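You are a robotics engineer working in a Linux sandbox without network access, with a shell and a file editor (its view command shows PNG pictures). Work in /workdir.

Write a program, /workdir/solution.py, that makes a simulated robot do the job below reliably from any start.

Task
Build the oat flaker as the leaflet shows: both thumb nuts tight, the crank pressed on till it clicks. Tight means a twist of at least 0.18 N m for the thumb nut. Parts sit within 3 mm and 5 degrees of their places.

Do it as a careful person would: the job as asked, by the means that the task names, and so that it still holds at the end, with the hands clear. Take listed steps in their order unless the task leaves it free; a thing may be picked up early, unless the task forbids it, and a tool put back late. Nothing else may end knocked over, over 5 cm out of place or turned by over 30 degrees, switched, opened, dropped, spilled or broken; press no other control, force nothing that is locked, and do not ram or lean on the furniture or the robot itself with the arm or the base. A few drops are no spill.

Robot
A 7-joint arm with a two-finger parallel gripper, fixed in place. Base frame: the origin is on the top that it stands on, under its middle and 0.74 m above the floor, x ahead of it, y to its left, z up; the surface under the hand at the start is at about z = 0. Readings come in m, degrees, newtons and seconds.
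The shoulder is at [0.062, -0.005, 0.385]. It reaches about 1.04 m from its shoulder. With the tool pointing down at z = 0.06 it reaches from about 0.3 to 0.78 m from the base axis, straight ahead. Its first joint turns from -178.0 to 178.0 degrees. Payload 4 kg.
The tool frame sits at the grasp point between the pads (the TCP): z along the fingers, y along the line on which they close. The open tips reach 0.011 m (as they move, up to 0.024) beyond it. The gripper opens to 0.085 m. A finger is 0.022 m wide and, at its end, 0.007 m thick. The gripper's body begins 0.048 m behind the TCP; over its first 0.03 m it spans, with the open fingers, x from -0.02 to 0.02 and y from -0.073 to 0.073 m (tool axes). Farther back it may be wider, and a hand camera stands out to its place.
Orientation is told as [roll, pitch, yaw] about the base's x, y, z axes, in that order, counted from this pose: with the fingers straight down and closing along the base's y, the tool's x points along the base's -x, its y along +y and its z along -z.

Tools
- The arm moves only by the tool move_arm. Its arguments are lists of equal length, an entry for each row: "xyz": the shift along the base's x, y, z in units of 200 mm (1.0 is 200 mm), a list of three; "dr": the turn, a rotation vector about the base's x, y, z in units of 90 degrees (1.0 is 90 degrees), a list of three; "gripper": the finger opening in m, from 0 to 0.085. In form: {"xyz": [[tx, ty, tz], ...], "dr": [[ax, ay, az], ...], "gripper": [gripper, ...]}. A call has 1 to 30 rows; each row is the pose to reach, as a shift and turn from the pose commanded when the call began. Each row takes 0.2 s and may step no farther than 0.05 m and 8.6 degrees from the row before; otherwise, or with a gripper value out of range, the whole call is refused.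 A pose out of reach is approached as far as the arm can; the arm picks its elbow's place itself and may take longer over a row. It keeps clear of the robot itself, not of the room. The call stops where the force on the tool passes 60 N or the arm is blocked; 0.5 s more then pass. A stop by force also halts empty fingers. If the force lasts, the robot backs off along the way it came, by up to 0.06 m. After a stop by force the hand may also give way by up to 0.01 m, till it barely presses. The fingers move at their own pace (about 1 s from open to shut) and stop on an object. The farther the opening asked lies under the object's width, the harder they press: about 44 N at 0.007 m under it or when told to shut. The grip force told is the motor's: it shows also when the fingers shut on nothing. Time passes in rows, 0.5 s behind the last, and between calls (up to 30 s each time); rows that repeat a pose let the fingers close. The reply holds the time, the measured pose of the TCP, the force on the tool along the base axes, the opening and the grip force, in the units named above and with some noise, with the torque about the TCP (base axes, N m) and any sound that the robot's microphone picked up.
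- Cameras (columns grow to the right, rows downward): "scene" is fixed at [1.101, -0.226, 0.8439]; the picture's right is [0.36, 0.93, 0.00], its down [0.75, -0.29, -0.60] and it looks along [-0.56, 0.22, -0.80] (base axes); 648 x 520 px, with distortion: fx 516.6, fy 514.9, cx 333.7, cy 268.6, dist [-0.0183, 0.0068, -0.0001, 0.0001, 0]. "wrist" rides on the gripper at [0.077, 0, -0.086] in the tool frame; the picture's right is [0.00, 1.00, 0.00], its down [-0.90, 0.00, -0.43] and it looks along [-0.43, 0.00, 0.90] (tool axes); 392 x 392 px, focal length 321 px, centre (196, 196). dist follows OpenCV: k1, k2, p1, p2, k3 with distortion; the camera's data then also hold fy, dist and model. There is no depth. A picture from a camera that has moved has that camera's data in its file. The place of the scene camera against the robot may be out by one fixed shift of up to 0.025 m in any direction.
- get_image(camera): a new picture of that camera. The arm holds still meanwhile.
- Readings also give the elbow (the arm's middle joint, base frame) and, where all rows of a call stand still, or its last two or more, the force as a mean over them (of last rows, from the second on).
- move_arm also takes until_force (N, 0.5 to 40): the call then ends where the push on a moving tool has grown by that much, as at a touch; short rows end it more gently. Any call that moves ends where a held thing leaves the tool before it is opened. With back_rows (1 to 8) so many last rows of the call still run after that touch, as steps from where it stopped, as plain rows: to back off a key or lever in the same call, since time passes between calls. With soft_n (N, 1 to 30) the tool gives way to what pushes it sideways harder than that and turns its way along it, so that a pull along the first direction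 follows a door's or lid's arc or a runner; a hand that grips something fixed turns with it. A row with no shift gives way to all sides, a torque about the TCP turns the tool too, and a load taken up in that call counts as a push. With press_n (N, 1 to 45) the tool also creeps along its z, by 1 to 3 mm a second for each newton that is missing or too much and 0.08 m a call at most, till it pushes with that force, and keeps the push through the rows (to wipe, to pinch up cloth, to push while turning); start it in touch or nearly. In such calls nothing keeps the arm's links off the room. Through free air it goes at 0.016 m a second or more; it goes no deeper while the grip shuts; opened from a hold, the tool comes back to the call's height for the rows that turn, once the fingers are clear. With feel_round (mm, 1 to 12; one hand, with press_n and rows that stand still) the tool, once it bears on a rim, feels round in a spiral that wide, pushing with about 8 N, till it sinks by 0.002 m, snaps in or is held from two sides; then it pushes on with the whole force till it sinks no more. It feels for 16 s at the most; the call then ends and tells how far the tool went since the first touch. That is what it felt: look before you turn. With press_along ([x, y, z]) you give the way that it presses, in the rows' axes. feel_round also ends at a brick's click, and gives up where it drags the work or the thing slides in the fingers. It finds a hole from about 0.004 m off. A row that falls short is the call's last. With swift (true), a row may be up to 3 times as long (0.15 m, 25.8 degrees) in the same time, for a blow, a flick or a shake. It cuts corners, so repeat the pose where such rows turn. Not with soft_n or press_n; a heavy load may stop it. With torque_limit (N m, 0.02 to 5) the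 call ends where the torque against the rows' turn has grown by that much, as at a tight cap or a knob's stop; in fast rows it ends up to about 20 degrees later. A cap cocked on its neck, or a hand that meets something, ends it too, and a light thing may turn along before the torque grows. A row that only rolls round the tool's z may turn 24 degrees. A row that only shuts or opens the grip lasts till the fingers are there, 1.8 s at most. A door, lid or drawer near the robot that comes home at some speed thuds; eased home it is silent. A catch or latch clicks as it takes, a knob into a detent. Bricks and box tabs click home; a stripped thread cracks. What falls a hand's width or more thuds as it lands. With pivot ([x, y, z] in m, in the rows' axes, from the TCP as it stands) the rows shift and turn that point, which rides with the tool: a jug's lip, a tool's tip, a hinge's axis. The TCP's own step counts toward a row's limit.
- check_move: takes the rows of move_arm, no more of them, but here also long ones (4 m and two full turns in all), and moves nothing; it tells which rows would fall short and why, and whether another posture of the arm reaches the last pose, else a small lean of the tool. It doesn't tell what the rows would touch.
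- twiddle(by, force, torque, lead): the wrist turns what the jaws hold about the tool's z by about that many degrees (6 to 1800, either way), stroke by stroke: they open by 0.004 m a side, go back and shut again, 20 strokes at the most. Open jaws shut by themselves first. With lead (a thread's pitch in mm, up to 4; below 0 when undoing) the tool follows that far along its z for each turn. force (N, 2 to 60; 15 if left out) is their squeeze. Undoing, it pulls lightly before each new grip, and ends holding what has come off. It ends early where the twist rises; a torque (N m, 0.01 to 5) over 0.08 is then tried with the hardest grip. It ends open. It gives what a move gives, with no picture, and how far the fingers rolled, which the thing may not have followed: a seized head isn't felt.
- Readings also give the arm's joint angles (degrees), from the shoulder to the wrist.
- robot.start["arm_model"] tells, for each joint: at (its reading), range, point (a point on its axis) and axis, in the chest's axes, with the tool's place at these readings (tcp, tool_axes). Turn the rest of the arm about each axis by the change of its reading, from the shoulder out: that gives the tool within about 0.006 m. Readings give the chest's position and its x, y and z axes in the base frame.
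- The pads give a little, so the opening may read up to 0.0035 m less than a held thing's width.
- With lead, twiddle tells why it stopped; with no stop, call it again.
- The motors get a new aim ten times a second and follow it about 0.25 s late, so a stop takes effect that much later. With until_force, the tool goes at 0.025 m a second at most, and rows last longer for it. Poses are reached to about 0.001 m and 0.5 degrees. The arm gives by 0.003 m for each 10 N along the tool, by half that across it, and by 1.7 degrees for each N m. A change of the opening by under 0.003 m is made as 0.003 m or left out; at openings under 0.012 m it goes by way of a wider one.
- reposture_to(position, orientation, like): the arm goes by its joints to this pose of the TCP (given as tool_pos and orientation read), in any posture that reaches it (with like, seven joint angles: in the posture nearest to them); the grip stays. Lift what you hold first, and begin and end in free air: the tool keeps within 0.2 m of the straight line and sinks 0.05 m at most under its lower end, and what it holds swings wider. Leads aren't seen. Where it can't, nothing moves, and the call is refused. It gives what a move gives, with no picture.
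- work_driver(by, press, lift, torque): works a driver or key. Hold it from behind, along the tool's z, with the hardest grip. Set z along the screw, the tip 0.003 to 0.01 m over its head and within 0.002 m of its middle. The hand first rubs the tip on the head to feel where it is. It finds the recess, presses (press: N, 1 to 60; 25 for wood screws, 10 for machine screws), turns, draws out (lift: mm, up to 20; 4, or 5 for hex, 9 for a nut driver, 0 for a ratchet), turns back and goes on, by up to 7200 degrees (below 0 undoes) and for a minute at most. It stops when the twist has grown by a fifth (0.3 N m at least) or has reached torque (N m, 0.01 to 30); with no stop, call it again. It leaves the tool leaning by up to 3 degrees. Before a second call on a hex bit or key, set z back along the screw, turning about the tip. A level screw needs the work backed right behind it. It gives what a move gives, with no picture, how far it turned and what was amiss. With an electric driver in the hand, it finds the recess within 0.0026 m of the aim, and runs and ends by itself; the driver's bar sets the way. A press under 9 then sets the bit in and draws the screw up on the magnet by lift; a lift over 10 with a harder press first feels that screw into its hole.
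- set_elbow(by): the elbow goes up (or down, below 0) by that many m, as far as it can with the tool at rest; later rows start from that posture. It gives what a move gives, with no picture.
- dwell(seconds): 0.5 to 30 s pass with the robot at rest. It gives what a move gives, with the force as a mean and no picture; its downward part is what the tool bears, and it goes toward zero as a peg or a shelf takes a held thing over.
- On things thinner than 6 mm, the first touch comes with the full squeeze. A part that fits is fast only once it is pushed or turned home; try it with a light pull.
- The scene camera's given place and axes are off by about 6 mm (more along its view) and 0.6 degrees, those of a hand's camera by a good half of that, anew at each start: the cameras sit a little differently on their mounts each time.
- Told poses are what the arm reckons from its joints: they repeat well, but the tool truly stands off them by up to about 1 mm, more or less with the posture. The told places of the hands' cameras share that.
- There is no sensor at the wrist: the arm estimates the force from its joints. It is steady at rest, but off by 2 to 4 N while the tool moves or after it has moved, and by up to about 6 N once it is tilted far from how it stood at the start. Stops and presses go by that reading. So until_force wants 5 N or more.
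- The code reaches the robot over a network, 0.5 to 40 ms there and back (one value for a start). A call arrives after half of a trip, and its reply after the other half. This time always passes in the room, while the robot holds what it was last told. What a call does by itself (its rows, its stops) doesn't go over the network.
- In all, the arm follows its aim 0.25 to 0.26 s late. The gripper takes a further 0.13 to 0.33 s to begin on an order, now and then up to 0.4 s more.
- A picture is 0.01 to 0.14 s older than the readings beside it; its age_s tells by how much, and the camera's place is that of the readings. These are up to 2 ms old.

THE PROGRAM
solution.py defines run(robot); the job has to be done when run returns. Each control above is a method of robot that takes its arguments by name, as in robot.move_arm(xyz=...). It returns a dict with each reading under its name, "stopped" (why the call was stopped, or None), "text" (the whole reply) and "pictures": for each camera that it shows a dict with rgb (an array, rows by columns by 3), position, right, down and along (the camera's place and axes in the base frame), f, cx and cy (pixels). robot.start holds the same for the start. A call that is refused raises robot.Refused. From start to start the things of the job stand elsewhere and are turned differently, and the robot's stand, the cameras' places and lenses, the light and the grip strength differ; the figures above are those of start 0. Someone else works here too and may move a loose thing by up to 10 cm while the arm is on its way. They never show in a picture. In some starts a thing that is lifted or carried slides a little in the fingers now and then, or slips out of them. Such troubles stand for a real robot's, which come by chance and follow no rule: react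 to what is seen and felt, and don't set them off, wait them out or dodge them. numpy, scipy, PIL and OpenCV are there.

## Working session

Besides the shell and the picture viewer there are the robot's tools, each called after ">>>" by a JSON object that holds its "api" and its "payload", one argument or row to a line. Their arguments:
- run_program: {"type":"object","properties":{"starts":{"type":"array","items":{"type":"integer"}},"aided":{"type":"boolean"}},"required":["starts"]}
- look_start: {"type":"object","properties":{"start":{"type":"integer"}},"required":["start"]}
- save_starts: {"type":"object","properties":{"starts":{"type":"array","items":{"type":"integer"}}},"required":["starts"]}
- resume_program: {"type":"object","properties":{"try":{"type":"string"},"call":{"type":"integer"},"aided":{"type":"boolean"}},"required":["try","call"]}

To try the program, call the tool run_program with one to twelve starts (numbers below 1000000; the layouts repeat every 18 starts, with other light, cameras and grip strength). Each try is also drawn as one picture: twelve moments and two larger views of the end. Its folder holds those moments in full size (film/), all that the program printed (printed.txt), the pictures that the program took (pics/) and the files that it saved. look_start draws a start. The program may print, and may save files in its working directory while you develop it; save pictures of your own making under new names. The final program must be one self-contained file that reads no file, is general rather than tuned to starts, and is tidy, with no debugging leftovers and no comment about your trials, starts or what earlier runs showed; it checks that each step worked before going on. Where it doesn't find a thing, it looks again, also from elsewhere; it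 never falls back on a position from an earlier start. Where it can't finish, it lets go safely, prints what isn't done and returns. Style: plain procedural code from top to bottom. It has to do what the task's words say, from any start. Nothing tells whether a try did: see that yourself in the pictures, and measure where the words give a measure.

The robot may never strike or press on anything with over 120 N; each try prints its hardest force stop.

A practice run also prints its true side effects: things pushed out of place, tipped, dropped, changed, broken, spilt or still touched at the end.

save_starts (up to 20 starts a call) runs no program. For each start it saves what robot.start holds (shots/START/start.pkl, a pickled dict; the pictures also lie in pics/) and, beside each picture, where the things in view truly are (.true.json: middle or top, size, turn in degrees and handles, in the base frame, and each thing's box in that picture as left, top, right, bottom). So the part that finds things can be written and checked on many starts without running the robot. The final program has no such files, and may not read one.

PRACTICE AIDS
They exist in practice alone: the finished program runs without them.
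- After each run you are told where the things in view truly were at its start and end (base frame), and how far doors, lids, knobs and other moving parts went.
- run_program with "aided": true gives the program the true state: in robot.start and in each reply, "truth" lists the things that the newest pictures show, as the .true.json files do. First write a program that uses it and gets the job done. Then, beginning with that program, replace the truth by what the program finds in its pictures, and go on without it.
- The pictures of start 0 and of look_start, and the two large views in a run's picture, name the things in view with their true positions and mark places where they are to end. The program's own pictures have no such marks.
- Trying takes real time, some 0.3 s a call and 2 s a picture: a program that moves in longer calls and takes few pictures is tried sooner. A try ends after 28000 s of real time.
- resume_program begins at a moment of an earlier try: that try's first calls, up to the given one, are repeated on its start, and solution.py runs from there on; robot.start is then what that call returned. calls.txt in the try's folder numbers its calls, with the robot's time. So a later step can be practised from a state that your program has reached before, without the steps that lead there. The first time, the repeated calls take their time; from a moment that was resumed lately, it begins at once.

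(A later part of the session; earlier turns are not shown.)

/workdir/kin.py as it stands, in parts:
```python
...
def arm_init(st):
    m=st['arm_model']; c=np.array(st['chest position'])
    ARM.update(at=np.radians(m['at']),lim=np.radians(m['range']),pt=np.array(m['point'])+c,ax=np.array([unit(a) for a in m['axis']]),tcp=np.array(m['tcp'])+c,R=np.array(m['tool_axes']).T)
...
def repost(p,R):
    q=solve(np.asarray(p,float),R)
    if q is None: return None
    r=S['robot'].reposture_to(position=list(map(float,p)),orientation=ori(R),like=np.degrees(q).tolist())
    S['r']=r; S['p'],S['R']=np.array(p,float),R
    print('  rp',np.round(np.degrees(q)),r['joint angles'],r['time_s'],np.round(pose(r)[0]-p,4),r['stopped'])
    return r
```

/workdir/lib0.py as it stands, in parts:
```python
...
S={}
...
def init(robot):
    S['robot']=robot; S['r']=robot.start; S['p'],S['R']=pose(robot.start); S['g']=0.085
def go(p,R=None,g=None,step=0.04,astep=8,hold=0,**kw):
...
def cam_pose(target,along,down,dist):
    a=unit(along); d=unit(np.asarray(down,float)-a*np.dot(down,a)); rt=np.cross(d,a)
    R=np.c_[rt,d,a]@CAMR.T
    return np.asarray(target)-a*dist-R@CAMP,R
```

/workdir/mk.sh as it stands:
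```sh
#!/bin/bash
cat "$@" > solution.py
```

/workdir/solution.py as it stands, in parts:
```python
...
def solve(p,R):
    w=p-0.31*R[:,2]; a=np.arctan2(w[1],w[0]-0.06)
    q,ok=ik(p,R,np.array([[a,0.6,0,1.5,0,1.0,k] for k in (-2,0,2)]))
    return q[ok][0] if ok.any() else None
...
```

View /workdir/tmp/a.png

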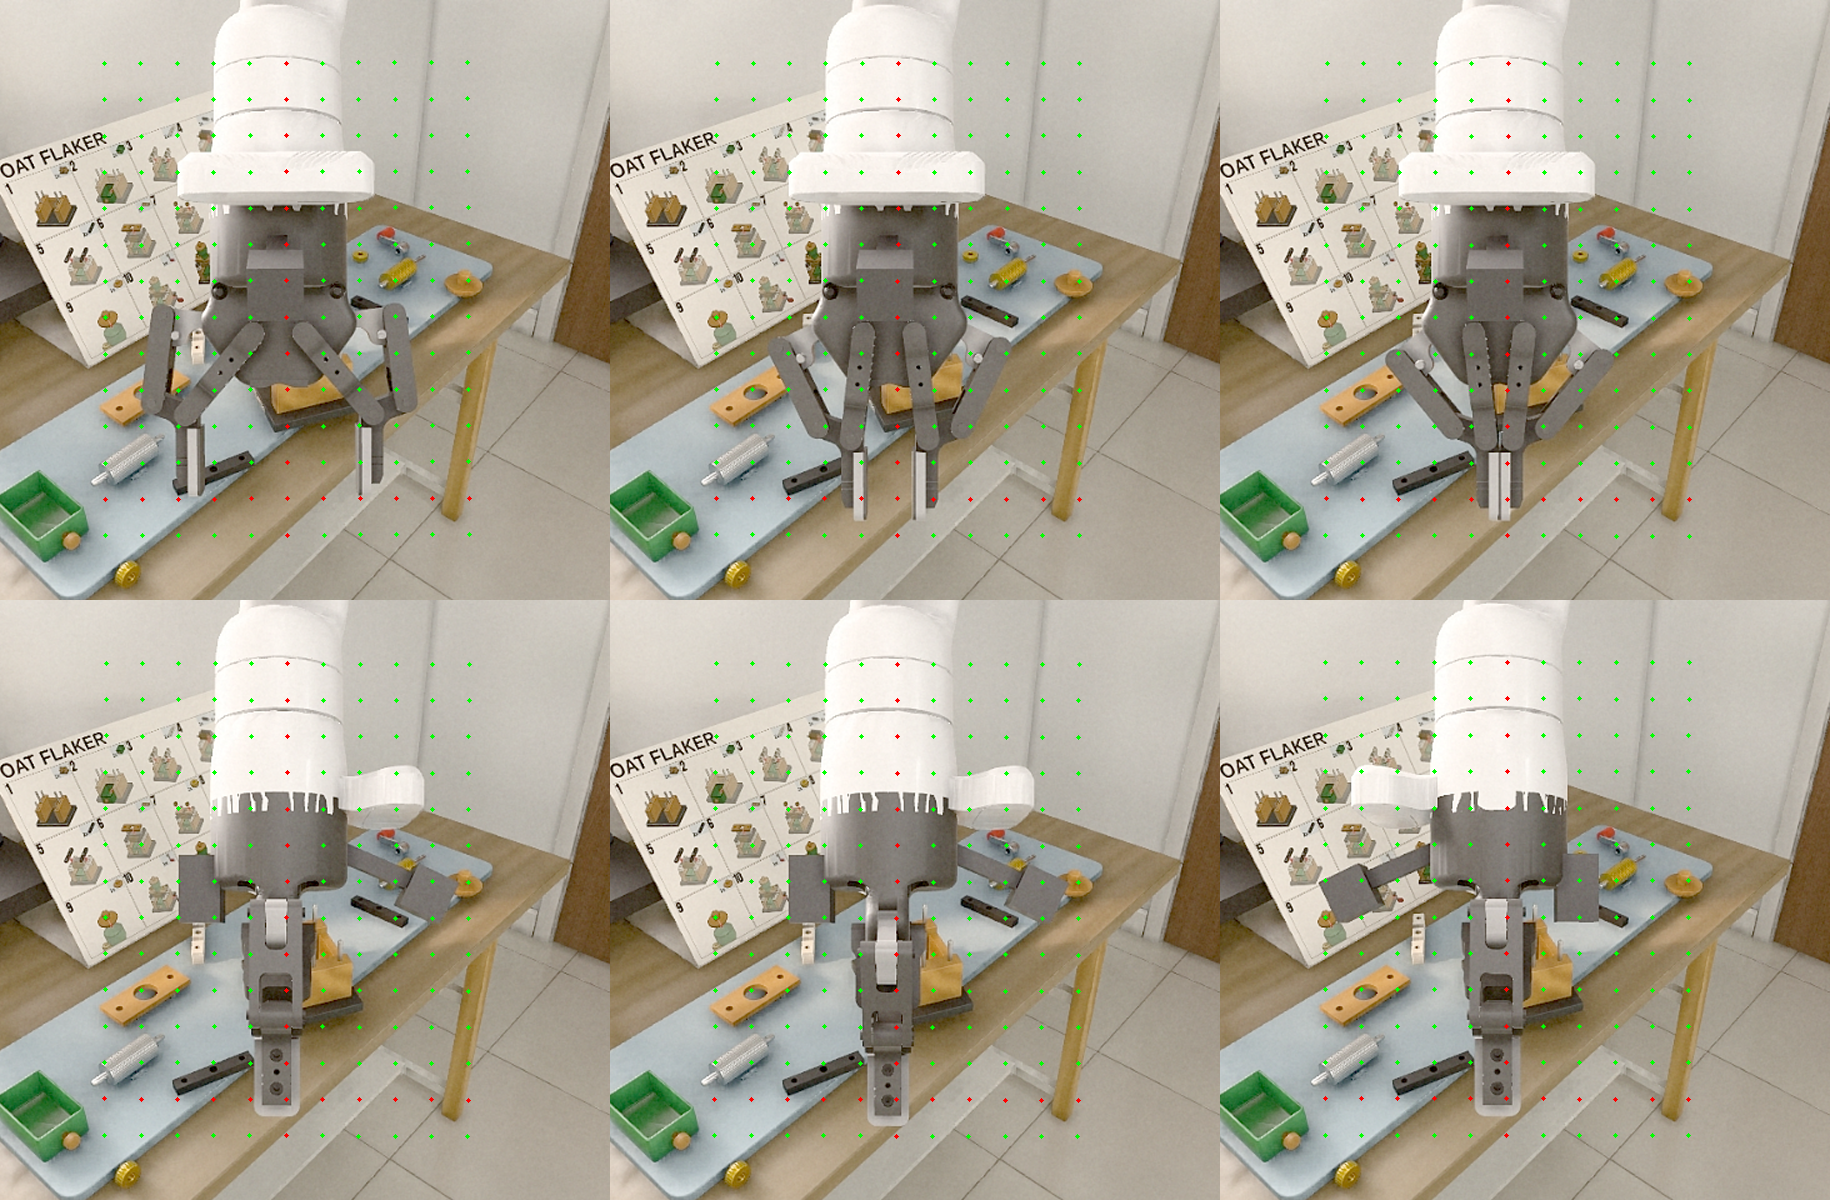

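```bash
cd /workdir; mkdir -p src
cat > src/10_geometry.py <<'EOF'
"""Builds the oat flaker as its leaflet shows.

Every part is described by a few convex solids. These serve to fit the part's outline
in the wrist camera's pictures, and to plan grips and paths that touch nothing else.
A pose is a 4 x 4 matrix; lengths are in metres unless they are marked as mm.
"""
import itertools

import cv2
import numpy as np
from scipy.spatial.transform import Rotation

MM = 0.001
X, Y, Z = np.eye(3)


# ---------------------------------------------------------------- poses

def unit(v):
    v = np.asarray(v, float)
    return v / np.maximum(np.linalg.norm(v, axis=-1, keepdims=True), 1e-12)


def pose(position=(0, 0, 0), rotation=None):
    T = np.eye(4)
    T[:3, 3] = position
    if rotation is not None:
        T[:3, :3] = rotation
    return T


def spin(axis, degrees):
    return Rotation.from_rotvec(unit(axis) * degrees, degrees=True).as_matrix()


def turn(axis, degrees):
    return pose(rotation=spin(axis, degrees))


def shifted(T, shift):
    return pose(shift) @ T


def inverse(T):
    return pose(-T[:3, 3] @ T[:3, :3], T[:3, :3].T)


def apply(T, points):
    return np.asarray(points) @ T[:3, :3].T + T[:3, 3]


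def difference(A, B):
    """The turn (rotation vector, radians) and the shift that lead from pose B to pose A."""
    return np.r_[Rotation.from_matrix(A[:3, :3] @ B[:3, :3].T).as_rotvec(), A[:3, 3] - B[:3, 3]]


def nudged(T, step):
    return pose(T[:3, 3] + step[3:], Rotation.from_rotvec(step[:3]).as_matrix() @ T[:3, :3])


def gap(A, B):
    """Distance and angle (degrees) between two poses."""
    d = difference(A, B)
    return np.linalg.norm(d[3:]), np.degrees(np.linalg.norm(d[:3]))


def angle(a, b):
    return np.degrees(np.arccos(np.clip(unit(a) @ unit(b), -1, 1)))


def aligning(a, b):
    """The smallest rotation that takes direction a to direction b."""
    axis = np.cross(a, b)
    if np.linalg.norm(axis) < 1e-9:
        axis = np.cross(a, X if abs(unit(a)[0]) < 0.9 else Y)
    return spin(axis, angle(a, b))


def heading(degrees):
    return spin(Z, degrees) @ X


# ---------------------------------------------------------------- solids and models

def solid(ring_a, ring_b, colour=None):
    """A convex solid between two rings of corners (mm): its faces and its edges."""
    a, b = np.array(ring_a) * MM, np.array(ring_b) * MM
    n = len(a)
    corners = np.vstack([a, b])
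    cap = np.cross(a[1] - a[0], a[2] - a[1])
    normals = unit(np.vstack([np.cross(np.roll(a, -1, 0) - a, b - a), cap, cap]))
    anchors = np.vstack([a, a[0], b[0]])
    normals *= np.sign(((anchors - corners.mean(0)) * normals).sum(1))[:, None]
    edges = []
    for i in range(n):
        j = (i + 1) % n
        edges += [(a[i], a[j], normals[i], normals[n]), (b[i], b[j], normals[i], normals[n + 1]),
                  (a[j], b[j], normals[i], normals[j])]
    return {"corners": corners, "normals": normals, "offsets": (normals * anchors).sum(1),
            "edges": edges, "colour": colour}


def box(xs, ys, zs, colour=None):
    ring = [(xs[0], ys[0]), (xs[1], ys[0]), (xs[1], ys[1]), (xs[0], ys[1])]
    return solid([(x, y, zs[0]) for x, y in ring], [(x, y, zs[1]) for x, y in ring], colour)


def circle(centre, axis, radius, sides=24):
    a = np.arange(sides)[:, None] * 2 * np.pi / sides
    u = unit(np.cross(axis, X if abs(axis[0]) < 0.9 else Y))
    return np.asarray(centre) + radius * 1.005 * (np.cos(a) * u + np.sin(a) * np.cross(axis, u))


def cone(origin, axis, span, radii, colour=None, sides=24):
    radii = np.broadcast_to(radii, 2)
    return solid(*[circle(origin + axis * s, axis, r, sides) for s, r in zip(span, radii)], colour)


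def rounded(xs, ys, z, radius):
    """The corners of a level rectangle with rounded corners."""
    centres = [(xs[1] - radius, ys[1] - radius), (xs[0] + radius, ys[1] - radius),
               (xs[0] + radius, ys[0] + radius), (xs[1] - radius, ys[0] + radius)]
    return np.array([(x, y, z) + radius * heading(90 * k + a)
                     for k, (x, y) in enumerate(centres) for a in (0, 22.5, 45, 67.5, 90)])


def distance(shape, points):
    """How far points in a model's own frame lie outside it (below zero: inside)."""
    depth = points @ shape["normals"].T - shape["offsets"]
    return np.maximum.reduceat(depth, shape["starts"], axis=1).min(1)


def model(solids, rims=(), spacing=2.0 * MM):
    """Joins solids and the rims of their holes (ring, face normal); samples all true edges."""
    corners = np.vstack([s["corners"] for s in solids])
    middle = (corners.min(0) + corners.max(0)) / 2
    shape = {"solids": solids, "corners": corners, "middle": middle,
             "radius": np.linalg.norm(corners - middle, axis=1).max(),
             "normals": np.vstack([s["normals"] for s in solids]),
             "offsets": np.concatenate([s["offsets"] for s in solids]),
             "starts": np.cumsum([0] + [len(s["normals"]) for s in solids[:-1]])}
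    edges = [e for s in solids for e in s["edges"]]
    for ring, normal in rims:
        edges += [(a * MM, b * MM, normal, normal) for a, b in zip(ring, np.roll(ring, -1, 0))]
    rows = []
    for a, b, first, second in edges:
        count = max(1, round(np.linalg.norm(b - a) / spacing + 0.01))
        along = (np.arange(count)[:, None] + 0.5) / count
        rows.append(np.c_[a + along * (b - a), np.tile(np.r_[unit(b - a), first, second], (count, 1))])
    point, tangent, first, second = np.split(np.vstack(rows), 4, axis=1)
    bend = (first * second).sum(1)
    rim, sharp = bend > 0.9999, bend < 0.85

    def inside(a, b):
        return distance(shape, point + 0.2 * MM * (a * first + b * second)) < 0

    beside = inside(1, -1).astype(int) + inside(-1, 1)
    seam = sharp & ((beside == 2) | ((beside == 1) & ~inside(1, 1)))
    keep = rim | ~(seam | (distance(shape, point) < -0.1 * MM))
    shape.update(point=point[keep], tangent=tangent[keep], first=first[keep], second=second[keep],
                 crease=(sharp | rim)[keep], rim=rim[keep])
    return shape


def blocked(shape, points, eye, swell):
    """Which of the points a model, swollen by so much, hides from the eye (all in its frame)."""
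    hidden = np.zeros(len(points), bool)
    rays = unit(points - eye)
    towards = shape["middle"] - eye
    near = np.flatnonzero(towards @ towards - (rays @ towards) ** 2 < (shape["radius"] + abs(swell)) ** 2)
    if len(near):
        slope = (eye - points[near]) @ shape["normals"].T
        slope[np.abs(slope) < 1e-12] = 1e-12
        t = (shape["offsets"] + swell - points[near] @ shape["normals"].T) / slope
        enter = np.maximum.reduceat(np.where(slope < 0, t, 0), shape["starts"], axis=1)
        leave = np.minimum.reduceat(np.where(slope > 0, t, 1), shape["starts"], axis=1)
        hidden[near] = (np.maximum(enter, 0) < np.minimum(leave, 1)).any(1)
    return hidden
EOF
cat > measure.py <<'EOF'
exec(open('src/10_geometry.py').read())
import pickle,sys
O=np.zeros(3)
def frame(d):
    s=[box((-d['bx'],d['bx']),(-d['by'],d['by']),(0,d['bh']))]
    for k in (-1,1):
        s.append(box(sorted((k*d['wi'],k*d['wo'])),(-d['wy'],d['wy']),(d['bh'],d['wh'])))
        s.append(cone(np.array([k*d['px'],0,0]),Z,(d['wh'],d['sh']-1),d['sr']))
        s.append(cone(np.array([k*d['px'],0,0]),Z,(d['sh']-1,d['sh']),(d['sr'],d['sr']-1)))
        for j in (-1,1):
            s.append(cone(np.array([k*d['px'],j*d['py'],0]),Z,(d['wh'],d['ph']-1),d['pr']))
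            s.append(cone(np.array([k*d['px'],j*d['py'],0]),Z,(d['ph']-1,d['ph']),(d['pr'],d['pr']-1)))
    s.append(box((-d['wi'],d['wi']),(d['k0'],d['k1']),(d['bh'],d['kh'])))
    return model(s)
def bearing(d):
    xs=(-d['w'],d['w'])
    s=[box(xs,(-d['l'],d['l']),(0,d['n'])),box(xs,(-d['a'],d['a']),(d['n'],d['h'])),box(xs,(d['b'],d['l']),(d['n'],d['h'])),box(xs,(-d['l'],-d['b']),(d['n'],d['h']))]
    return model(s,[(circle((0,y,d['h']),Z,r),Z) for y,r in ((-d['py'],d['r1']),(0,d['r0']),(d['py'],d['r1']))])
def keeper(d):
    return model([box((-d['w'],d['w']),(-d['l'],d['l']),(0,d['h']))],[(circle((0,y,d['h']),Z,r),Z) for y,r in ((-d['py'],d['r1']),(0,d['r0']),(d['py'],d['r1']))])
def bridge(d):
    return model([box((-d['l'],d['l']),(-d['w'],d['w']),(0,d['h']))],[(circle((y,0,d['h']),Z,r),Z) for y,r in ((-d['px'],d['r1']),(0,d['r0']),(d['px'],d['r1']))])
def nut(d): return model([cone(O,Z,(0,d['h']),d['r'])],[(circle((0,0,d['h']),Z,d['r0']),Z)])
def roller(d): return model([cone(O,X,(-d['l'],d['l']),d['r']),cone(O,X,(d['l'],d['b']),d['s']),cone(O,X,(-d['a'],-d['l']),d['s'])])
def scoop(d):
    xs,ys=(-d['w'],d['w']),(-d['l'],d['l']); t=d['t']; k=np.array([0,0,d['kz']])
    return model([solid(rounded(xs,ys,0,d['c']),rounded(xs,ys,d['h'],d['c'])),cone(k,-Y,(d['l'],d['k0']),d['r0']),cone(k,-Y,(d['k0'],d['k1']),d['r1'])],[(rounded((xs[0]+t,xs[1]-t),(ys[0]+t,ys[1]-t),d['h'],2),Z)])
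def hopper(d):
    return model([cone(O,Z,(0,d['z0']),d['r0']),cone(O,Z,(d['z0'],d['z1']),d['r1']),cone(O,Z,(d['z1'],d['z2']),(d['r1'],d['r2'])),cone(O,Z,(d['z2'],d['h']),d['r2'])],[(circle((0,0,d['h']),Z,d['ri']),Z)])
def lid(d):
    return model([cone(O,Z,(0,d['z0']),d['r0']),cone(O,Z,(d['z0'],d['z1']),d['r1']),cone(O,Z,(d['z1'],d['z2']),d['r2']),cone(O,Z,(d['z2'],d['h']),d['r3'])])
def crank(d):
    return model([cone(O,X,(0,d['h']),d['r']),box((d['a0'],d['a1']),(-d['w'],d['w']),(-d['al'],0)),cone(-Z*d['R'],X,(d['a1'],d['e']),d['r2'])],[(circle(O,X,d['r0']),-X)])
def P(x,y,z,yaw): return pose((x,y,z),spin(Z,yaw))
objs=dict(
 frame=[frame,dict(bx=70,by=60,bh=10,wi=31,wo=53,wy=48,wh=68,px=42,py=36,sh=124,sr=4,ph=97,pr=3,k0=37,k1=48,kh=54),P(.4,-.325,.014,0),'bx sh'],
 bearing=[bearing,dict(w=8,l=48,n=12,a=11,b=20,h=21,py=36,r0=4.5,r1=3.5),P(.558,-.364,.014,64),'l h'],
 keeper=[keeper,dict(w=8,l=48,h=12,py=36,r0=4.5,r1=3.5),P(.071,-.232,.014,-82),'l h'],
 bridge=[bridge,dict(l=56,w=24,h=8,px=42,r1=4.5,r0=15.5),P(.215,-.245,.022,0),'l h'],
 nut=[nut,dict(r=13,h=14,r0=4.3),P(.222,-.319,.014,0),''],
 idle=[roller,dict(l=32,r=15,s=3.6,a=52,b=52),P(.125,-.323,.029,0),'r'],
 drive=[roller,dict(l=32,r=15,s=3.6,a=52,b=78),P(.675,-.323,.029,0),'r'],
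 scoop=[scoop,dict(w=29,l=43,h=36,c=4,t=2.5,kz=20,k0=52,k1=60,r0=4,r1=8),P(.01,-.3195,.014,0),'w h'],
 hopper=[hopper,dict(z0=8,r0=15,z1=18,r1=19,z2=44,r2=29.5,h=66,ri=26.5),P(.564,-.215,.014,0),'h'],
 lid=[lid,dict(z0=6,r0=25,z1=11,r1=29.5,z2=20,r2=9,h=31,r3=10),P(.674,-.209,.014,0),'h z0 r0'],
 crank=[crank,dict(h=22,r=10,a0=17,a1=23,w=6,al=50,R=50,e=53,r2=9,r0=4),pose((.7455,-.275,.024),spin(X,90)),''],
)
NOM=pose((0.077,0,-0.086),np.array([[0,1,0],[-0.9012,0,-0.4334],[-0.4334,0,0.9012]]).T)
fing=model([box((-13,13),(40,75),(-90,13)),box((-13,13),(-75,-40),(-90,13))])
views=[]
for f,n in (('runs/004_start15/views.pkl',7),('runs/005_start15/views.pkl',99)):
    for name,r,im in pickle.load(open(f,'rb'))[:n]:
        u,_,vt=np.linalg.svd(np.c_[im['right'],im['down'],im['along']])
        views.append(dict(name=name,T=pose(im['position'],u@vt),rgb=im['rgb'],img=cv2.GaussianBlur(im['rgb'].astype(np.float32),(0,0),0.6),f=im['f'],c=np.array([im['cx'],im['cy']])-0.5,shift=np.zeros(3)))
M=np.eye(4)
def proj(v,Pc): return Pc[:,:2]/Pc[:,2:]*v['f']+v['c']
def visible(k,v,shapes):
    sh=shapes[k]; T=objs[k][2]; C=shifted(v['T']@M,v['shift']); eye=apply(inverse(T),C[:3,3])
    ray=eye-sh['point']; f1=(ray*sh['first']).sum(1)>0; f2=(ray*sh['second']).sum(1)>0
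    idx=np.flatnonzero(np.where(sh['crease'],f1|f2,f1!=f2))
    Pc=apply(inverse(C)@T,sh['point'][idx]); uv=proj(v,Pc)
    idx=idx[(Pc[:,2]>0.03)&(Pc[:,2]<0.33)&(uv>6).all(1)&(uv<386).all(1)]
    idx=idx[~blocked(sh,sh['point'][idx],eye,-0.3*MM)]
    W=apply(T,sh['point'][idx]); hid=np.zeros(len(idx),bool)
    for o,To in [(shapes[j],objs[j][2]) for j in objs if j!=k]+[(fing,v['T']@inverse(NOM))]:
        I=inverse(To); hid|=blocked(o,apply(I,W),apply(I,C[:3,3]),MM)
    return idx[~hid],C
def step(reach,dims):
    global M
    shapes={k:o[0](o[1]) for k,o in objs.items()}
    cols={}; n=6+3*len(views); der={}
    for k,o in objs.items():
        names=[a for a in o[1] if a not in o[3].split()] if dims else []
        der[k]=[]
        for a in list(names):
            s2=o[0]({**o[1],a:o[1][a]+1e-4})
            if s2['point'].shape==shapes[k]['point'].shape: der[k].append((s2['point']-shapes[k]['point'])/1e-4)
            else: names.remove(a)
        cols[k]=(n,names); n+=6+len(names)
    H=np.zeros((n,n)); b=np.zeros(n); res=[]
    for iv,v in enumerate(views):
        for k,o in objs.items():
            idx,C=visible(k,v,shapes)
            if len(idx)<5: continue
            sh=shapes[k]; A=inverse(C)@o[2]; Pc=apply(A,sh['point'][idx]); uv=proj(v,Pc)
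            t=unit(proj(v,apply(A,sh['point'][idx]+1e-5*sh['tangent'][idx]))-uv); nr=np.c_[-t[:,1],t[:,0]]
            s=np.arange(-reach*2-1,reach*2+1.1,0.5)
            prof=0
            for a in (-1,0,1):
                m=(uv[:,None]+s[:,None]*nr[:,None]+a*t[:,None]).astype(np.float32)
                prof=prof+cv2.remap(v['img'],m[...,0],m[...,1],cv2.INTER_CUBIC)/3
            g=np.linalg.norm(prof[:,2:]-prof[:,:-2],axis=2); ss=s[1:-1]
            pk=(g[:,1:-1]>=g[:,2:])&(g[:,1:-1]>g[:,:-2])
            sc=pk*g[:,1:-1]*np.exp(-0.5*(ss[1:-1]/reach)**2); j=sc.argmax(1)+1; i=np.arange(len(j))
            a0,a1,a2=g[i,j-1],g[i,j],g[i,j+1]; r=ss[j]+0.25*(a0-a2)/np.minimum(a0-2*a1+a2,-1e-6)
            w=(sc.max(1)>0)*a1**2/(a1**2+15**2)/(1+(r/(0.6*reach))**2)**2; r=np.where(w>0,r,0)
            gc=np.c_[nr,-(nr*Pc[:,:2]).sum(1)/Pc[:,2]]*v['f']/Pc[:,2:]; gw=gc@C[:3,:3].T
            J=np.zeros((len(r),n)); J[:,:3]=-np.cross(Pc,gc); J[:,3:6]=-gc; J[:,6+3*iv:9+3*iv]=-gw
            c0,names=cols[k]; J[:,c0:c0+3]=np.cross(sh['point'][idx]@o[2][:3,:3].T,gw); J[:,c0+3:c0+6]=gw
            for q,dp in enumerate(der[k]): J[:,c0+6+q]=((gw@o[2][:3,:3])*dp[idx]).sum(1)
            H+=(J*w[:,None]).T@J; b+=J.T@(w*r); res.append(r[w>0.2])
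    d=np.ones(n); d[:3]=1/0.02**2; d[3:6]=1/0.01**2; d[6:6+3*len(views)]=1/0.0003**2
    for iv,v in enumerate(views): b[6+3*iv:9+3*iv]-=v['shift']/0.0003**2
    for k,(c0,names) in cols.items(): d[c0:c0+2]=1e9; d[c0+2]=1/0.1**2; d[c0+3:c0+5]=1/0.003**2; d[c0+5]=1/0.001**2 if reach<3 else 1e10
    for k in ('nut','hopper','lid'): d[cols[k][0]+2]=1e9
    x=np.linalg.solve(H+np.diag(d),b)
    M=M@nudged(np.eye(4),x[:6])
    for iv,v in enumerate(views): v['shift']+=x[6+3*iv:9+3*iv]
    for k,(c0,names) in cols.items():
        objs[k][2]=nudged(objs[k][2],x[c0:c0+6])
        for q,a in enumerate(names): objs[k][1][a]+=float(np.clip(x[c0+6+q],-1,1))
    return np.median(np.abs(np.concatenate(res)))
for reach,dims in [(6,0)]*3+[(4,0)]*2+[(4,1)]*4+[(2.5,1)]*4+[(1.5,1)]*4+[(1,1)]*3: e=step(reach,dims)
print(e,np.round(difference(M,np.eye(4)),4)); print('view shift rms',np.std([v['shift'] for v in views],0))
for k,o in objs.items(): print(k,np.round(o[2][:3,3],4),{a:round(b,1) for a,b in o[1].items()})
shapes={k:o[0](o[1]) for k,o in objs.items()}
ims=[]
for v in views:
    K=3; im=cv2.resize(v['rgb'][:,:,::-1],None,fx=K,fy=K,interpolation=cv2.INTER_CUBIC)
    for k in objs:
        idx,C=visible(k,v,shapes)
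        for u in (proj(v,apply(inverse(C)@objs[k][2],shapes[k]['point'][idx]))+0.5)*K-0.5: cv2.circle(im,tuple(int(round(x)) for x in u),1,(255,0,255),-1)
    ims.append(im[288:888,288:888])
pickle.dump((M,views,{k:(o[1],o[2]) for k,o in objs.items()}),open('tmp/meas.pkl','wb'))
sel=[8,9,16,28,29,30,32,26,25]
cv2.imwrite('tmp/a.png',np.vstack([np.hstack([ims[j] for j in sel[i:i+3]]) for i in (0,3,6)]))
EOF
time python3 measure.py
```

```text
0.18739444017410278 [-0.0015  0.0004  0.0029 -0.0002 -0.0002 -0.0039]
view shift rms [0.00020762 0.00020842 0.00014659]
frame [ 0.4    -0.3242  0.0143] {'bx': 70, 'by': 59.6, 'bh': 14.3, 'wi': 31.2, 'wo': 52.7, 'wy': 48, 'wh': 70.4, 'px': 42.1, 'py': 36.0, 'sh': 124, 'sr': 3.9, 'ph': 100.9, 'pr': 2.8, 'k0': 37, 'k1': 50.0, 'kh': 59.3}
bearing [ 0.5582 -0.3632  0.014 ] {'w': 8.0, 'l': 48, 'n': 12.5, 'a': 11, 'b': 20.0, 'h': 21, 'py': 36.0, 'r0': 4.5, 'r1': 3.5}
keeper [ 0.0707 -0.231   0.0136] {'w': 7.7, 'l': 48, 'h': 12, 'py': 36.1, 'r0': 4.6, 'r1': 3.6}
bridge [ 0.2151 -0.2441  0.0217] {'l': 56, 'w': 23.9, 'h': 8, 'px': 42.1, 'r1': 4.6, 'r0': 15.7}
nut [ 0.2221 -0.3184  0.0163] {'r': 12.5, 'h': 11.8, 'r0': 4.8}
idle [ 0.1248 -0.3225  0.0285] {'l': 32.2, 'r': 15, 's': 2.8, 'a': 52.1, 'b': 52.1}
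drive [ 0.6752 -0.3221  0.029 ] {'l': 31.9, 'r': 15, 's': 3.9, 'a': 52.0, 'b': 76.7}
scoop [ 0.0095 -0.3193  0.0138] {'w': 29, 'l': 42.7, 'h': 36, 'c': 4.2, 't': 2.4, 'kz': 20.2, 'k0': 52.1, 'k1': 59.5, 'r0': 3.8, 'r1': 7.9}
hopper [ 0.5641 -0.214   0.0141] {'z0': 6.4, 'r0': 13.6, 'z1': 20.8, 'r1': 20.3, 'z2': 42.8, 'r2': 28.9, 'h': 66, 'ri': 25.8}
lid [ 0.674  -0.2081  0.015 ] {'z0': 6, 'r0': 25, 'z1': 10.3, 'r1': 29.3, 'z2': 20.0, 'r2': 8.1, 'h': 31, 'r3': 10.9}
crank [ 0.746  -0.2739  0.0242] {'h': 20.4, 'r': 10.0, 'a0': 15.0, 'a1': 20.4, 'w': 5.0, 'al': 51.6, 'R': 50.2, 'e': 49.6, 'r2': 9.4, 'r0': 4.4}
real	0m31.074s
user	0m54.172s
sys	0m2.144s
```

View /workdir/tmp/a.png

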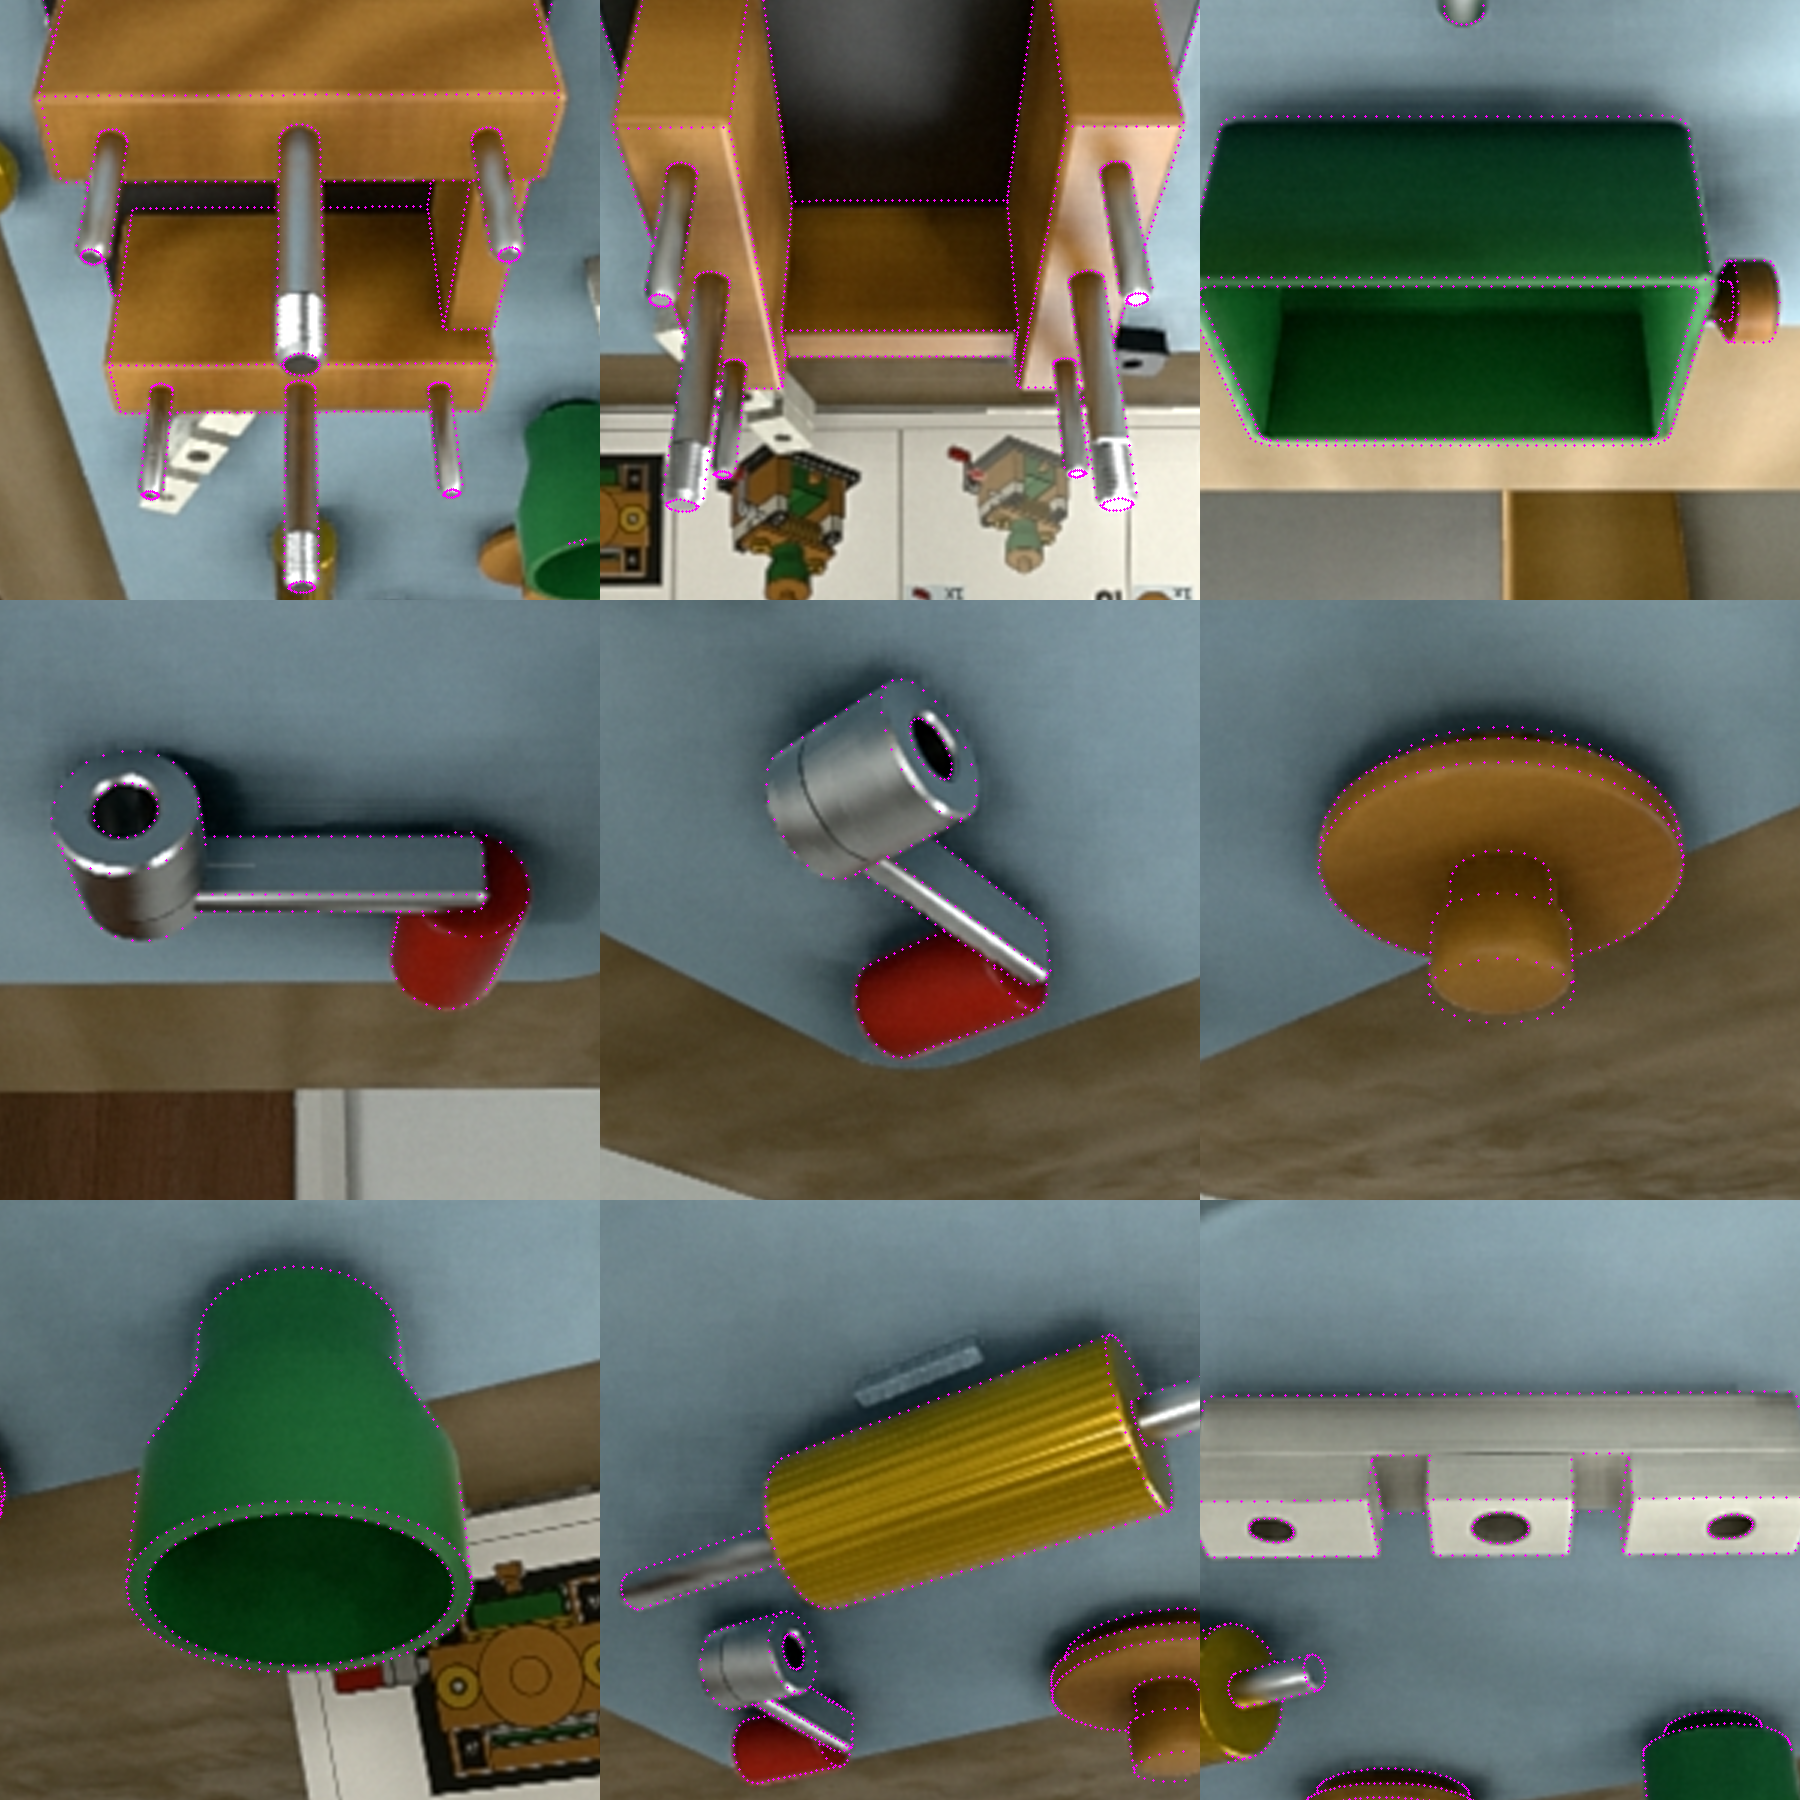

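```bash
cd /workdir; sed -i "s/bh=10,wi=31,wo=53,wy=48,wh=68,px=42,py=36,sh=124,sr=4,ph=97,pr=3,k0=37,k1=48,kh=54/bh=14.1,wi=31.1,wo=53.05,wy=49.3,wh=70.3,px=42,py=36,sh=124,sr=4,ph=101.1,pr=3,k0=38.2,k1=50.1,kh=59.4/; s/n=12,a=11,b=20/n=12.4,a=11.1,b=20.05/; s/s=3.6/s=3.9/g; s/\[(6,0)\]\*3+\[(4,0)\]\*2+\[(4,1)\]\*4+\[(2.5,1)\]\*4/[(6,0)]*3+[(4,0)]*2+[(3,0)]*2+[(2,1)]*5/" measure.py; export OMP_NUM_THREADS=1; python3 measure.py
cat > e2.py <<'EOF'
def run(robot):
    init(robot); arm_init(robot.start)
    def view(name,t,az,el,d):
        h=np.array([np.cos(np.radians(az)),np.sin(np.radians(az)),0]); e=np.radians(el)
        al=h*np.sin(e)+[0,0,-np.cos(e)]; dn=h*np.cos(e)+[0,0,np.sin(e)]
        p,R=cam_pose(t,al,dn,d)
        hi=np.array([*p[:2],max(0.2,p[2])])
        if solve(p,R) is None or solve(hi,R) is None: print('skip',name,az,el); return
        go([*S['p'][:2],max(0.2,S['p'][2])])
        try: repost(hi,R)
        except robot.Refused as e: print('refused',name,az,el,e); return
        r=go(p,R,hold=1)
        im=robot.get_image(camera='wrist')['pictures']['wrist']
        out.append((name,r,im))
    out=[]
    k=round(robot.start['tool_pos'][0],3)
    if k==0.204 or k==0.205:
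        for az,el in ((4,55),(184,55),(184,5),(94,10),(-86,30),(60,50)): view('nut',[0.534,-0.02,0.013],az,el,0.14)
    elif k==0.454:
        for az,el in ((4,55),(184,55),(160,50),(94,50)): view('keeper',[0.397,0.749,0.008],az,el,0.16)
    elif k==0.461:
        for az,el in ((-4,55),(176,50),(176,5)): view('bearing',[0.548,0.188,0.008],az,el,0.16)
    else:
        for az,el in ((180,0),(-160,30),(-72,20),(-120,45),(110,10)): view('hopper',[0.365,-0.081,0.031],az,el,0.2)
    go([*S['p'][:2],0.3])
    pickle.dump(out,open('views.pkl','wb'))
EOF
./mk.sh lib0.py kin.py e2.py; sed -i 's/^    print(.  rp.*$//' solution.py
```

```text
0.18894608318805695 [-0.0016  0.0007  0.0029 -0.0003 -0.0002 -0.0044]
view shift rms [0.00030413 0.00023396 0.00018615]
frame [ 0.4001 -0.3243  0.0144] {'bx': 70, 'by': 59.3, 'bh': 15.0, 'wi': 31.3, 'wo': 52.8, 'wy': 49.7, 'wh': 70.2, 'px': 42.2, 'py': 36.1, 'sh': 124, 'sr': 3.9, 'ph': 100.7, 'pr': 2.8, 'k0': 38.3, 'k1': 50.2, 'kh': 59.2}
bearing [ 0.5585 -0.3633  0.0139] {'w': 8.0, 'l': 48, 'n': 12.5, 'a': 11.1, 'b': 20.0, 'h': 21, 'py': 36.0, 'r0': 4.5, 'r1': 3.4}
keeper [ 0.0707 -0.2311  0.0139] {'w': 7.7, 'l': 48, 'h': 12, 'py': 36.1, 'r0': 4.6, 'r1': 3.6}
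bridge [ 0.2151 -0.2442  0.0221] {'l': 56, 'w': 23.9, 'h': 8, 'px': 42.1, 'r1': 4.6, 'r0': 15.8}
nut [ 0.2219 -0.3184  0.0145] {'r': 12.7, 'h': 13.6, 'r0': 4.6}
idle [ 0.1248 -0.3227  0.0289] {'l': 32.2, 'r': 15, 's': 3.7, 'a': 51.3, 'b': 51.7}
drive [ 0.675  -0.3224  0.0293] {'l': 32.1, 'r': 15, 's': 3.9, 'a': 51.7, 'b': 76.9}
scoop [ 0.0095 -0.3194  0.0142] {'w': 29, 'l': 42.7, 'h': 36, 'c': 4.2, 't': 2.4, 'kz': 20.1, 'k0': 52.2, 'k1': 59.6, 'r0': 3.8, 'r1': 7.9}
hopper [ 0.5643 -0.214   0.0142] {'z0': 7.0, 'r0': 13.7, 'z1': 21.2, 'r1': 20.6, 'z2': 42.4, 'r2': 29.0, 'h': 66, 'ri': 25.9}
lid [ 0.6741 -0.2081  0.0151] {'z0': 6, 'r0': 25, 'z1': 10.4, 'r1': 29.3, 'z2': 19.8, 'r2': 8.1, 'h': 31, 'r3': 10.9}
crank [ 0.7462 -0.2741  0.0245] {'h': 20.4, 'r': 10.1, 'a0': 16.0, 'a1': 19.4, 'w': 5.7, 'al': 52.0, 'R': 50.3, 'e': 49.6, 'r2': 9.4, 'r0': 4.4}
```

>>> {"api": "run_program", "payload": {
  "starts": [7,5,3,0]
}}

```text
start 7: the program ran to its end; ended at 72 s after 25 calls; force stops 0; side effects: none; picture: runs/008_start7/film.png
truly, at the start (base frame, m): flaker frame middle [0.48, 0.313, 0.076], turned -29.0 degrees; flake scoop middle [0.428, -0.04, 0.032], turned 90.0 degrees; bearing bar middle [0.304, 0.296, 0.025], turned -134.0 degrees; keeper bar middle [0.506, 0.13, 0.02], turned -20.0 degrees; bearing bar middle [0.285, 0.454, 0.025], turned -86.0 degrees; keeper bar middle [0.455, 0.527, 0.02], turned 90.0 degrees; drive roller middle [0.423, 0.638, 0.029], turned 0.0 degrees; idle roller middle [0.423, 0.075, 0.029], turned 0.0 degrees; bridge plate middle [0.345, 0.165, 0.026], turned 90.0 degrees; hopper middle [0.281, 0.561, 0.047], turned -69.0 degrees; hopper lid middle [0.514, 0.675, 0.03], turned 150.0 degrees; thumb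 nut middle [0.534, -0.02, 0.013], turned -86.0 degrees; thumb nut middle [0.336, 0.64, 0.021], turned 85.0 degrees; crank handle middle [0.35, 0.721, 0.024], turned 180.0 degrees; flaker leaflet middle [0.119, 0.375, 0.133], turned 90.0 degrees; flaker board middle [0.4, 0.35, 0.011], turned 90.0 degrees
truly, at the end (base frame, m): flaker frame middle [0.48, 0.313, 0.076], turned -29.0 degrees; flake scoop middle [0.428, -0.04, 0.032], turned 90.0 degrees; bearing bar middle [0.304, 0.296, 0.025], turned -134.0 degrees; keeper bar middle [0.506, 0.13, 0.02], turned -20.0 degrees; bearing bar middle [0.285, 0.454, 0.025], turned -86.0 degrees; keeper bar middle [0.455, 0.527, 0.02], turned 90.0 degrees; drive roller middle [0.423, 0.638, 0.029], turned 0.0 degrees; idle roller middle [0.423, 0.075, 0.029], turned 0.0 degrees; bridge plate middle [0.345, 0.165, 0.026], turned 90.0 degrees; hopper middle [0.281, 0.561, 0.047], turned -69.0 degrees; hopper lid middle [0.514, 0.675, 0.03], turned 150.0 degrees; thumb nut middle [0.534, -0.02, 0.013], turned -86.0 degrees; thumb nut middle [0.336, 0.64, 0.021], turned 85.0 degrees; crank handle middle [0.35, 0.721, 0.024], turned 180.0 degrees

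start 5: the program ran to its end; ended at 21 s after 5 calls; force stops 0; side effects: none; picture: runs/008_start5/film.png
truly, at the start (base frame, m): flaker frame middle [0.389, 0.298, 0.076], turned -23.0 degrees; flake scoop middle [0.428, -0.09, 0.032], turned 90.0 degrees; bearing bar middle [0.509, 0.002, 0.025], turned 79.0 degrees; keeper bar middle [0.529, 0.134, 0.018], turned -123.0 degrees; bearing bar middle [0.532, 0.553, 0.022], turned 91.0 degrees; keeper bar middle [0.397, 0.749, 0.008], turned 4.0 degrees; drive roller middle [0.423, 0.588, 0.029], turned 0.0 degrees; idle roller middle [0.423, 0.025, 0.029], turned 0.0 degrees; bridge plate middle [0.345, 0.115, 0.026], turned 90.0 degrees; hopper middle [0.299, 0.443, 0.047], turned 98.0 degrees; hopper lid middle [0.3, 0.59, 0.03], turned -77.0 degrees; thumb nut middle [0.333, -0.072, 0.021], turned -47.0 degrees; thumb nut middle [0.265, 0.523, 0.013], turned -94.0 degrees; crank handle middle [0.35, 0.671, 0.024], turned 180.0 degrees; flaker board middle [0.4, 0.3, 0.011], turned 90.0 degrees; flaker leaflet middle [0.132, 0.373, 0.133], turned 95.0 degrees
truly, at the end (base frame, m): flaker frame middle [0.389, 0.298, 0.076], turned -23.0 degrees; flake scoop middle [0.428, -0.09, 0.032], turned 90.0 degrees; bearing bar middle [0.509, 0.002, 0.025], turned 79.0 degrees; keeper bar middle [0.529, 0.134, 0.018], turned -123.0 degrees; bearing bar middle [0.532, 0.553, 0.022], turned 91.0 degrees; keeper bar middle [0.397, 0.749, 0.008], turned 4.0 degrees; drive roller middle [0.423, 0.588, 0.029], turned 0.0 degrees; idle roller middle [0.423, 0.025, 0.029], turned 0.0 degrees; bridge plate middle [0.345, 0.115, 0.026], turned 90.0 degrees; hopper middle [0.299, 0.443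, 0.047], turned 98.0 degrees; hopper lid middle [0.3, 0.59, 0.03], turned -77.0 degrees; thumb nut middle [0.333, -0.072, 0.021], turned -47.0 degrees; thumb nut middle [0.265, 0.523, 0.013], turned -94.0 degrees; crank handle middle [0.35, 0.671, 0.024], turned 180.0 degrees
skip keeper 4 55
skip keeper 184 55
skip keeper 160 50

start 3: the program ran to its end; ended at 27 s after 13 calls; force stops 0; side effects: none; picture: runs/008_start3/film.png
truly, at the start (base frame, m): flaker frame middle [0.447, 0.354, 0.076], turned 166.0 degrees; flake scoop middle [0.428, -0.04, 0.032], turned 90.0 degrees; bearing bar middle [0.455, 0.225, 0.025], turned 90.0 degrees; keeper bar middle [0.313, -0.007, 0.02], turned -39.0 degrees; bearing bar middle [0.548, 0.188, 0.008], turned 176.0 degrees; keeper bar middle [0.344, 0.519, 0.02], turned -170.0 degrees; drive roller middle [0.423, 0.638, 0.029], turned 0.0 degrees; idle roller middle [0.423, 0.075, 0.029], turned 0.0 degrees; bridge plate middle [0.345, 0.165, 0.026], turned 90.0 degrees; hopper middle [0.311, 0.347, 0.047], turned 64.0 degrees; hopper lid middle [0.493, 0.674, 0.03], turned -179.0 degrees; thumb nut middle [0.413, 0.188, 0.021], turned 15.0 degrees; thumb nut middle [0.265, 0.559, 0.013], turned -91.0 degrees; crank handle middle [0.35, 0.721, 0.024], turned 180.0 degrees; flaker board middle [0.4, 0.35, 0.011], turned 90.0 degrees
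truly, at the end (base frame, m): flaker frame middle [0.447, 0.354, 0.076], turned 166.0 degrees; flake scoop middle [0.428, -0.04, 0.032], turned 90.0 degrees; bearing bar middle [0.455, 0.225, 0.025], turned 90.0 degrees; keeper bar middle [0.313, -0.007, 0.02], turned -39.0 degrees; bearing bar middle [0.548, 0.188, 0.008], turned 176.0 degrees; keeper bar middle [0.344, 0.519, 0.02], turned -170.0 degrees; drive roller middle [0.423, 0.638, 0.029], turned 0.0 degrees; idle roller middle [0.423, 0.075, 0.029], turned 0.0 degrees; bridge plate middle [0.345, 0.165, 0.026], turned 90.0 degrees; hopper middle [0.311, 0.347, 0.047], turned 64.0 degrees; hopper lid middle [0.493, 0.674, 0.03], turned -179.0 degrees; thumb nut middle [0.413, 0.188, 0.021], turned 15.0 degrees; thumb nut middle [0.265, 0.559, 0.013], turned -91.0 degrees; crank handle middle [0.35, 0.721, 0.024], turned 180.0 degrees; flaker board middle [0.4, 0.35, 0.011], turned 90.0 degrees

start 0: the program ran to its end; ended at 36 s after 17 calls; force stops 0; side effects: none; picture: runs/008_start0/film.png
truly, at the start (base frame, m): flaker frame middle [0.548, -0.018, 0.076], turned 135.0 degrees; flake scoop middle [0.826, -0.291, 0.032], turned 135.0 degrees; bearing bar middle [0.588, 0.127, 0.008], turned -133.0 degrees; keeper bar middle [0.733, -0.327, 0.02], turned -158.0 degrees; bearing bar middle [0.461, 0.096, 0.025], turned -20.0 degrees; keeper bar middle [0.735, -0.063, 0.019], turned 124.0 degrees; drive roller middle [0.343, 0.185, 0.029], turned 45.0 degrees; idle roller middle [0.741, -0.213, 0.029], turned 45.0 degrees; bridge plate middle [0.622, -0.205, 0.026], turned 135.0 degrees; hopper middle [0.365, -0.081, 0.031], turned 18.0 degrees; hopper lid middle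 [0.311, 0.048, 0.03], turned 131.0 degrees; thumb nut middle [0.631, 0.049, 0.01], turned -113.0 degrees; thumb nut middle [0.415, 0.03, 0.021], turned -144.0 degrees; crank handle middle [0.232, 0.192, 0.024], turned -135.0 degrees
truly, at the end (base frame, m): flaker frame middle [0.548, -0.018, 0.076], turned 135.0 degrees; flake scoop middle [0.826, -0.291, 0.032], turned 135.0 degrees; bearing bar middle [0.588, 0.127, 0.008], turned -133.0 degrees; keeper bar middle [0.733, -0.327, 0.02], turned -158.0 degrees; bearing bar middle [0.461, 0.096, 0.025], turned -20.0 degrees; keeper bar middle [0.735, -0.063, 0.019], turned 124.0 degrees; drive roller middle [0.343, 0.185, 0.029], turned 45.0 degrees; idle roller middle [0.741, -0.213, 0.029], turned 45.0 degrees; bridge plate middle [0.622, -0.205, 0.026], turned 135.0 degrees; hopper middle [0.365, -0.081, 0.031], turned 18.0 degrees; hopper lid middle [0.311, 0.048, 0.03], turned 131.0 degrees; thumb nut middle [0.631, 0.049, 0.01], turned -113.0 degrees; thumb nut middle [0.415, 0.03, 0.021], turned -144.0 degrees; crank handle middle [0.232, 0.192, 0.024], turned -135.0 degrees; flaker leaflet middle [0.345, -0.248, 0.133], turned 132.0 degrees; flaker board middle [0.53, -0.035, 0.011], turned 135.0 degrees
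skip hopper 180 0
```

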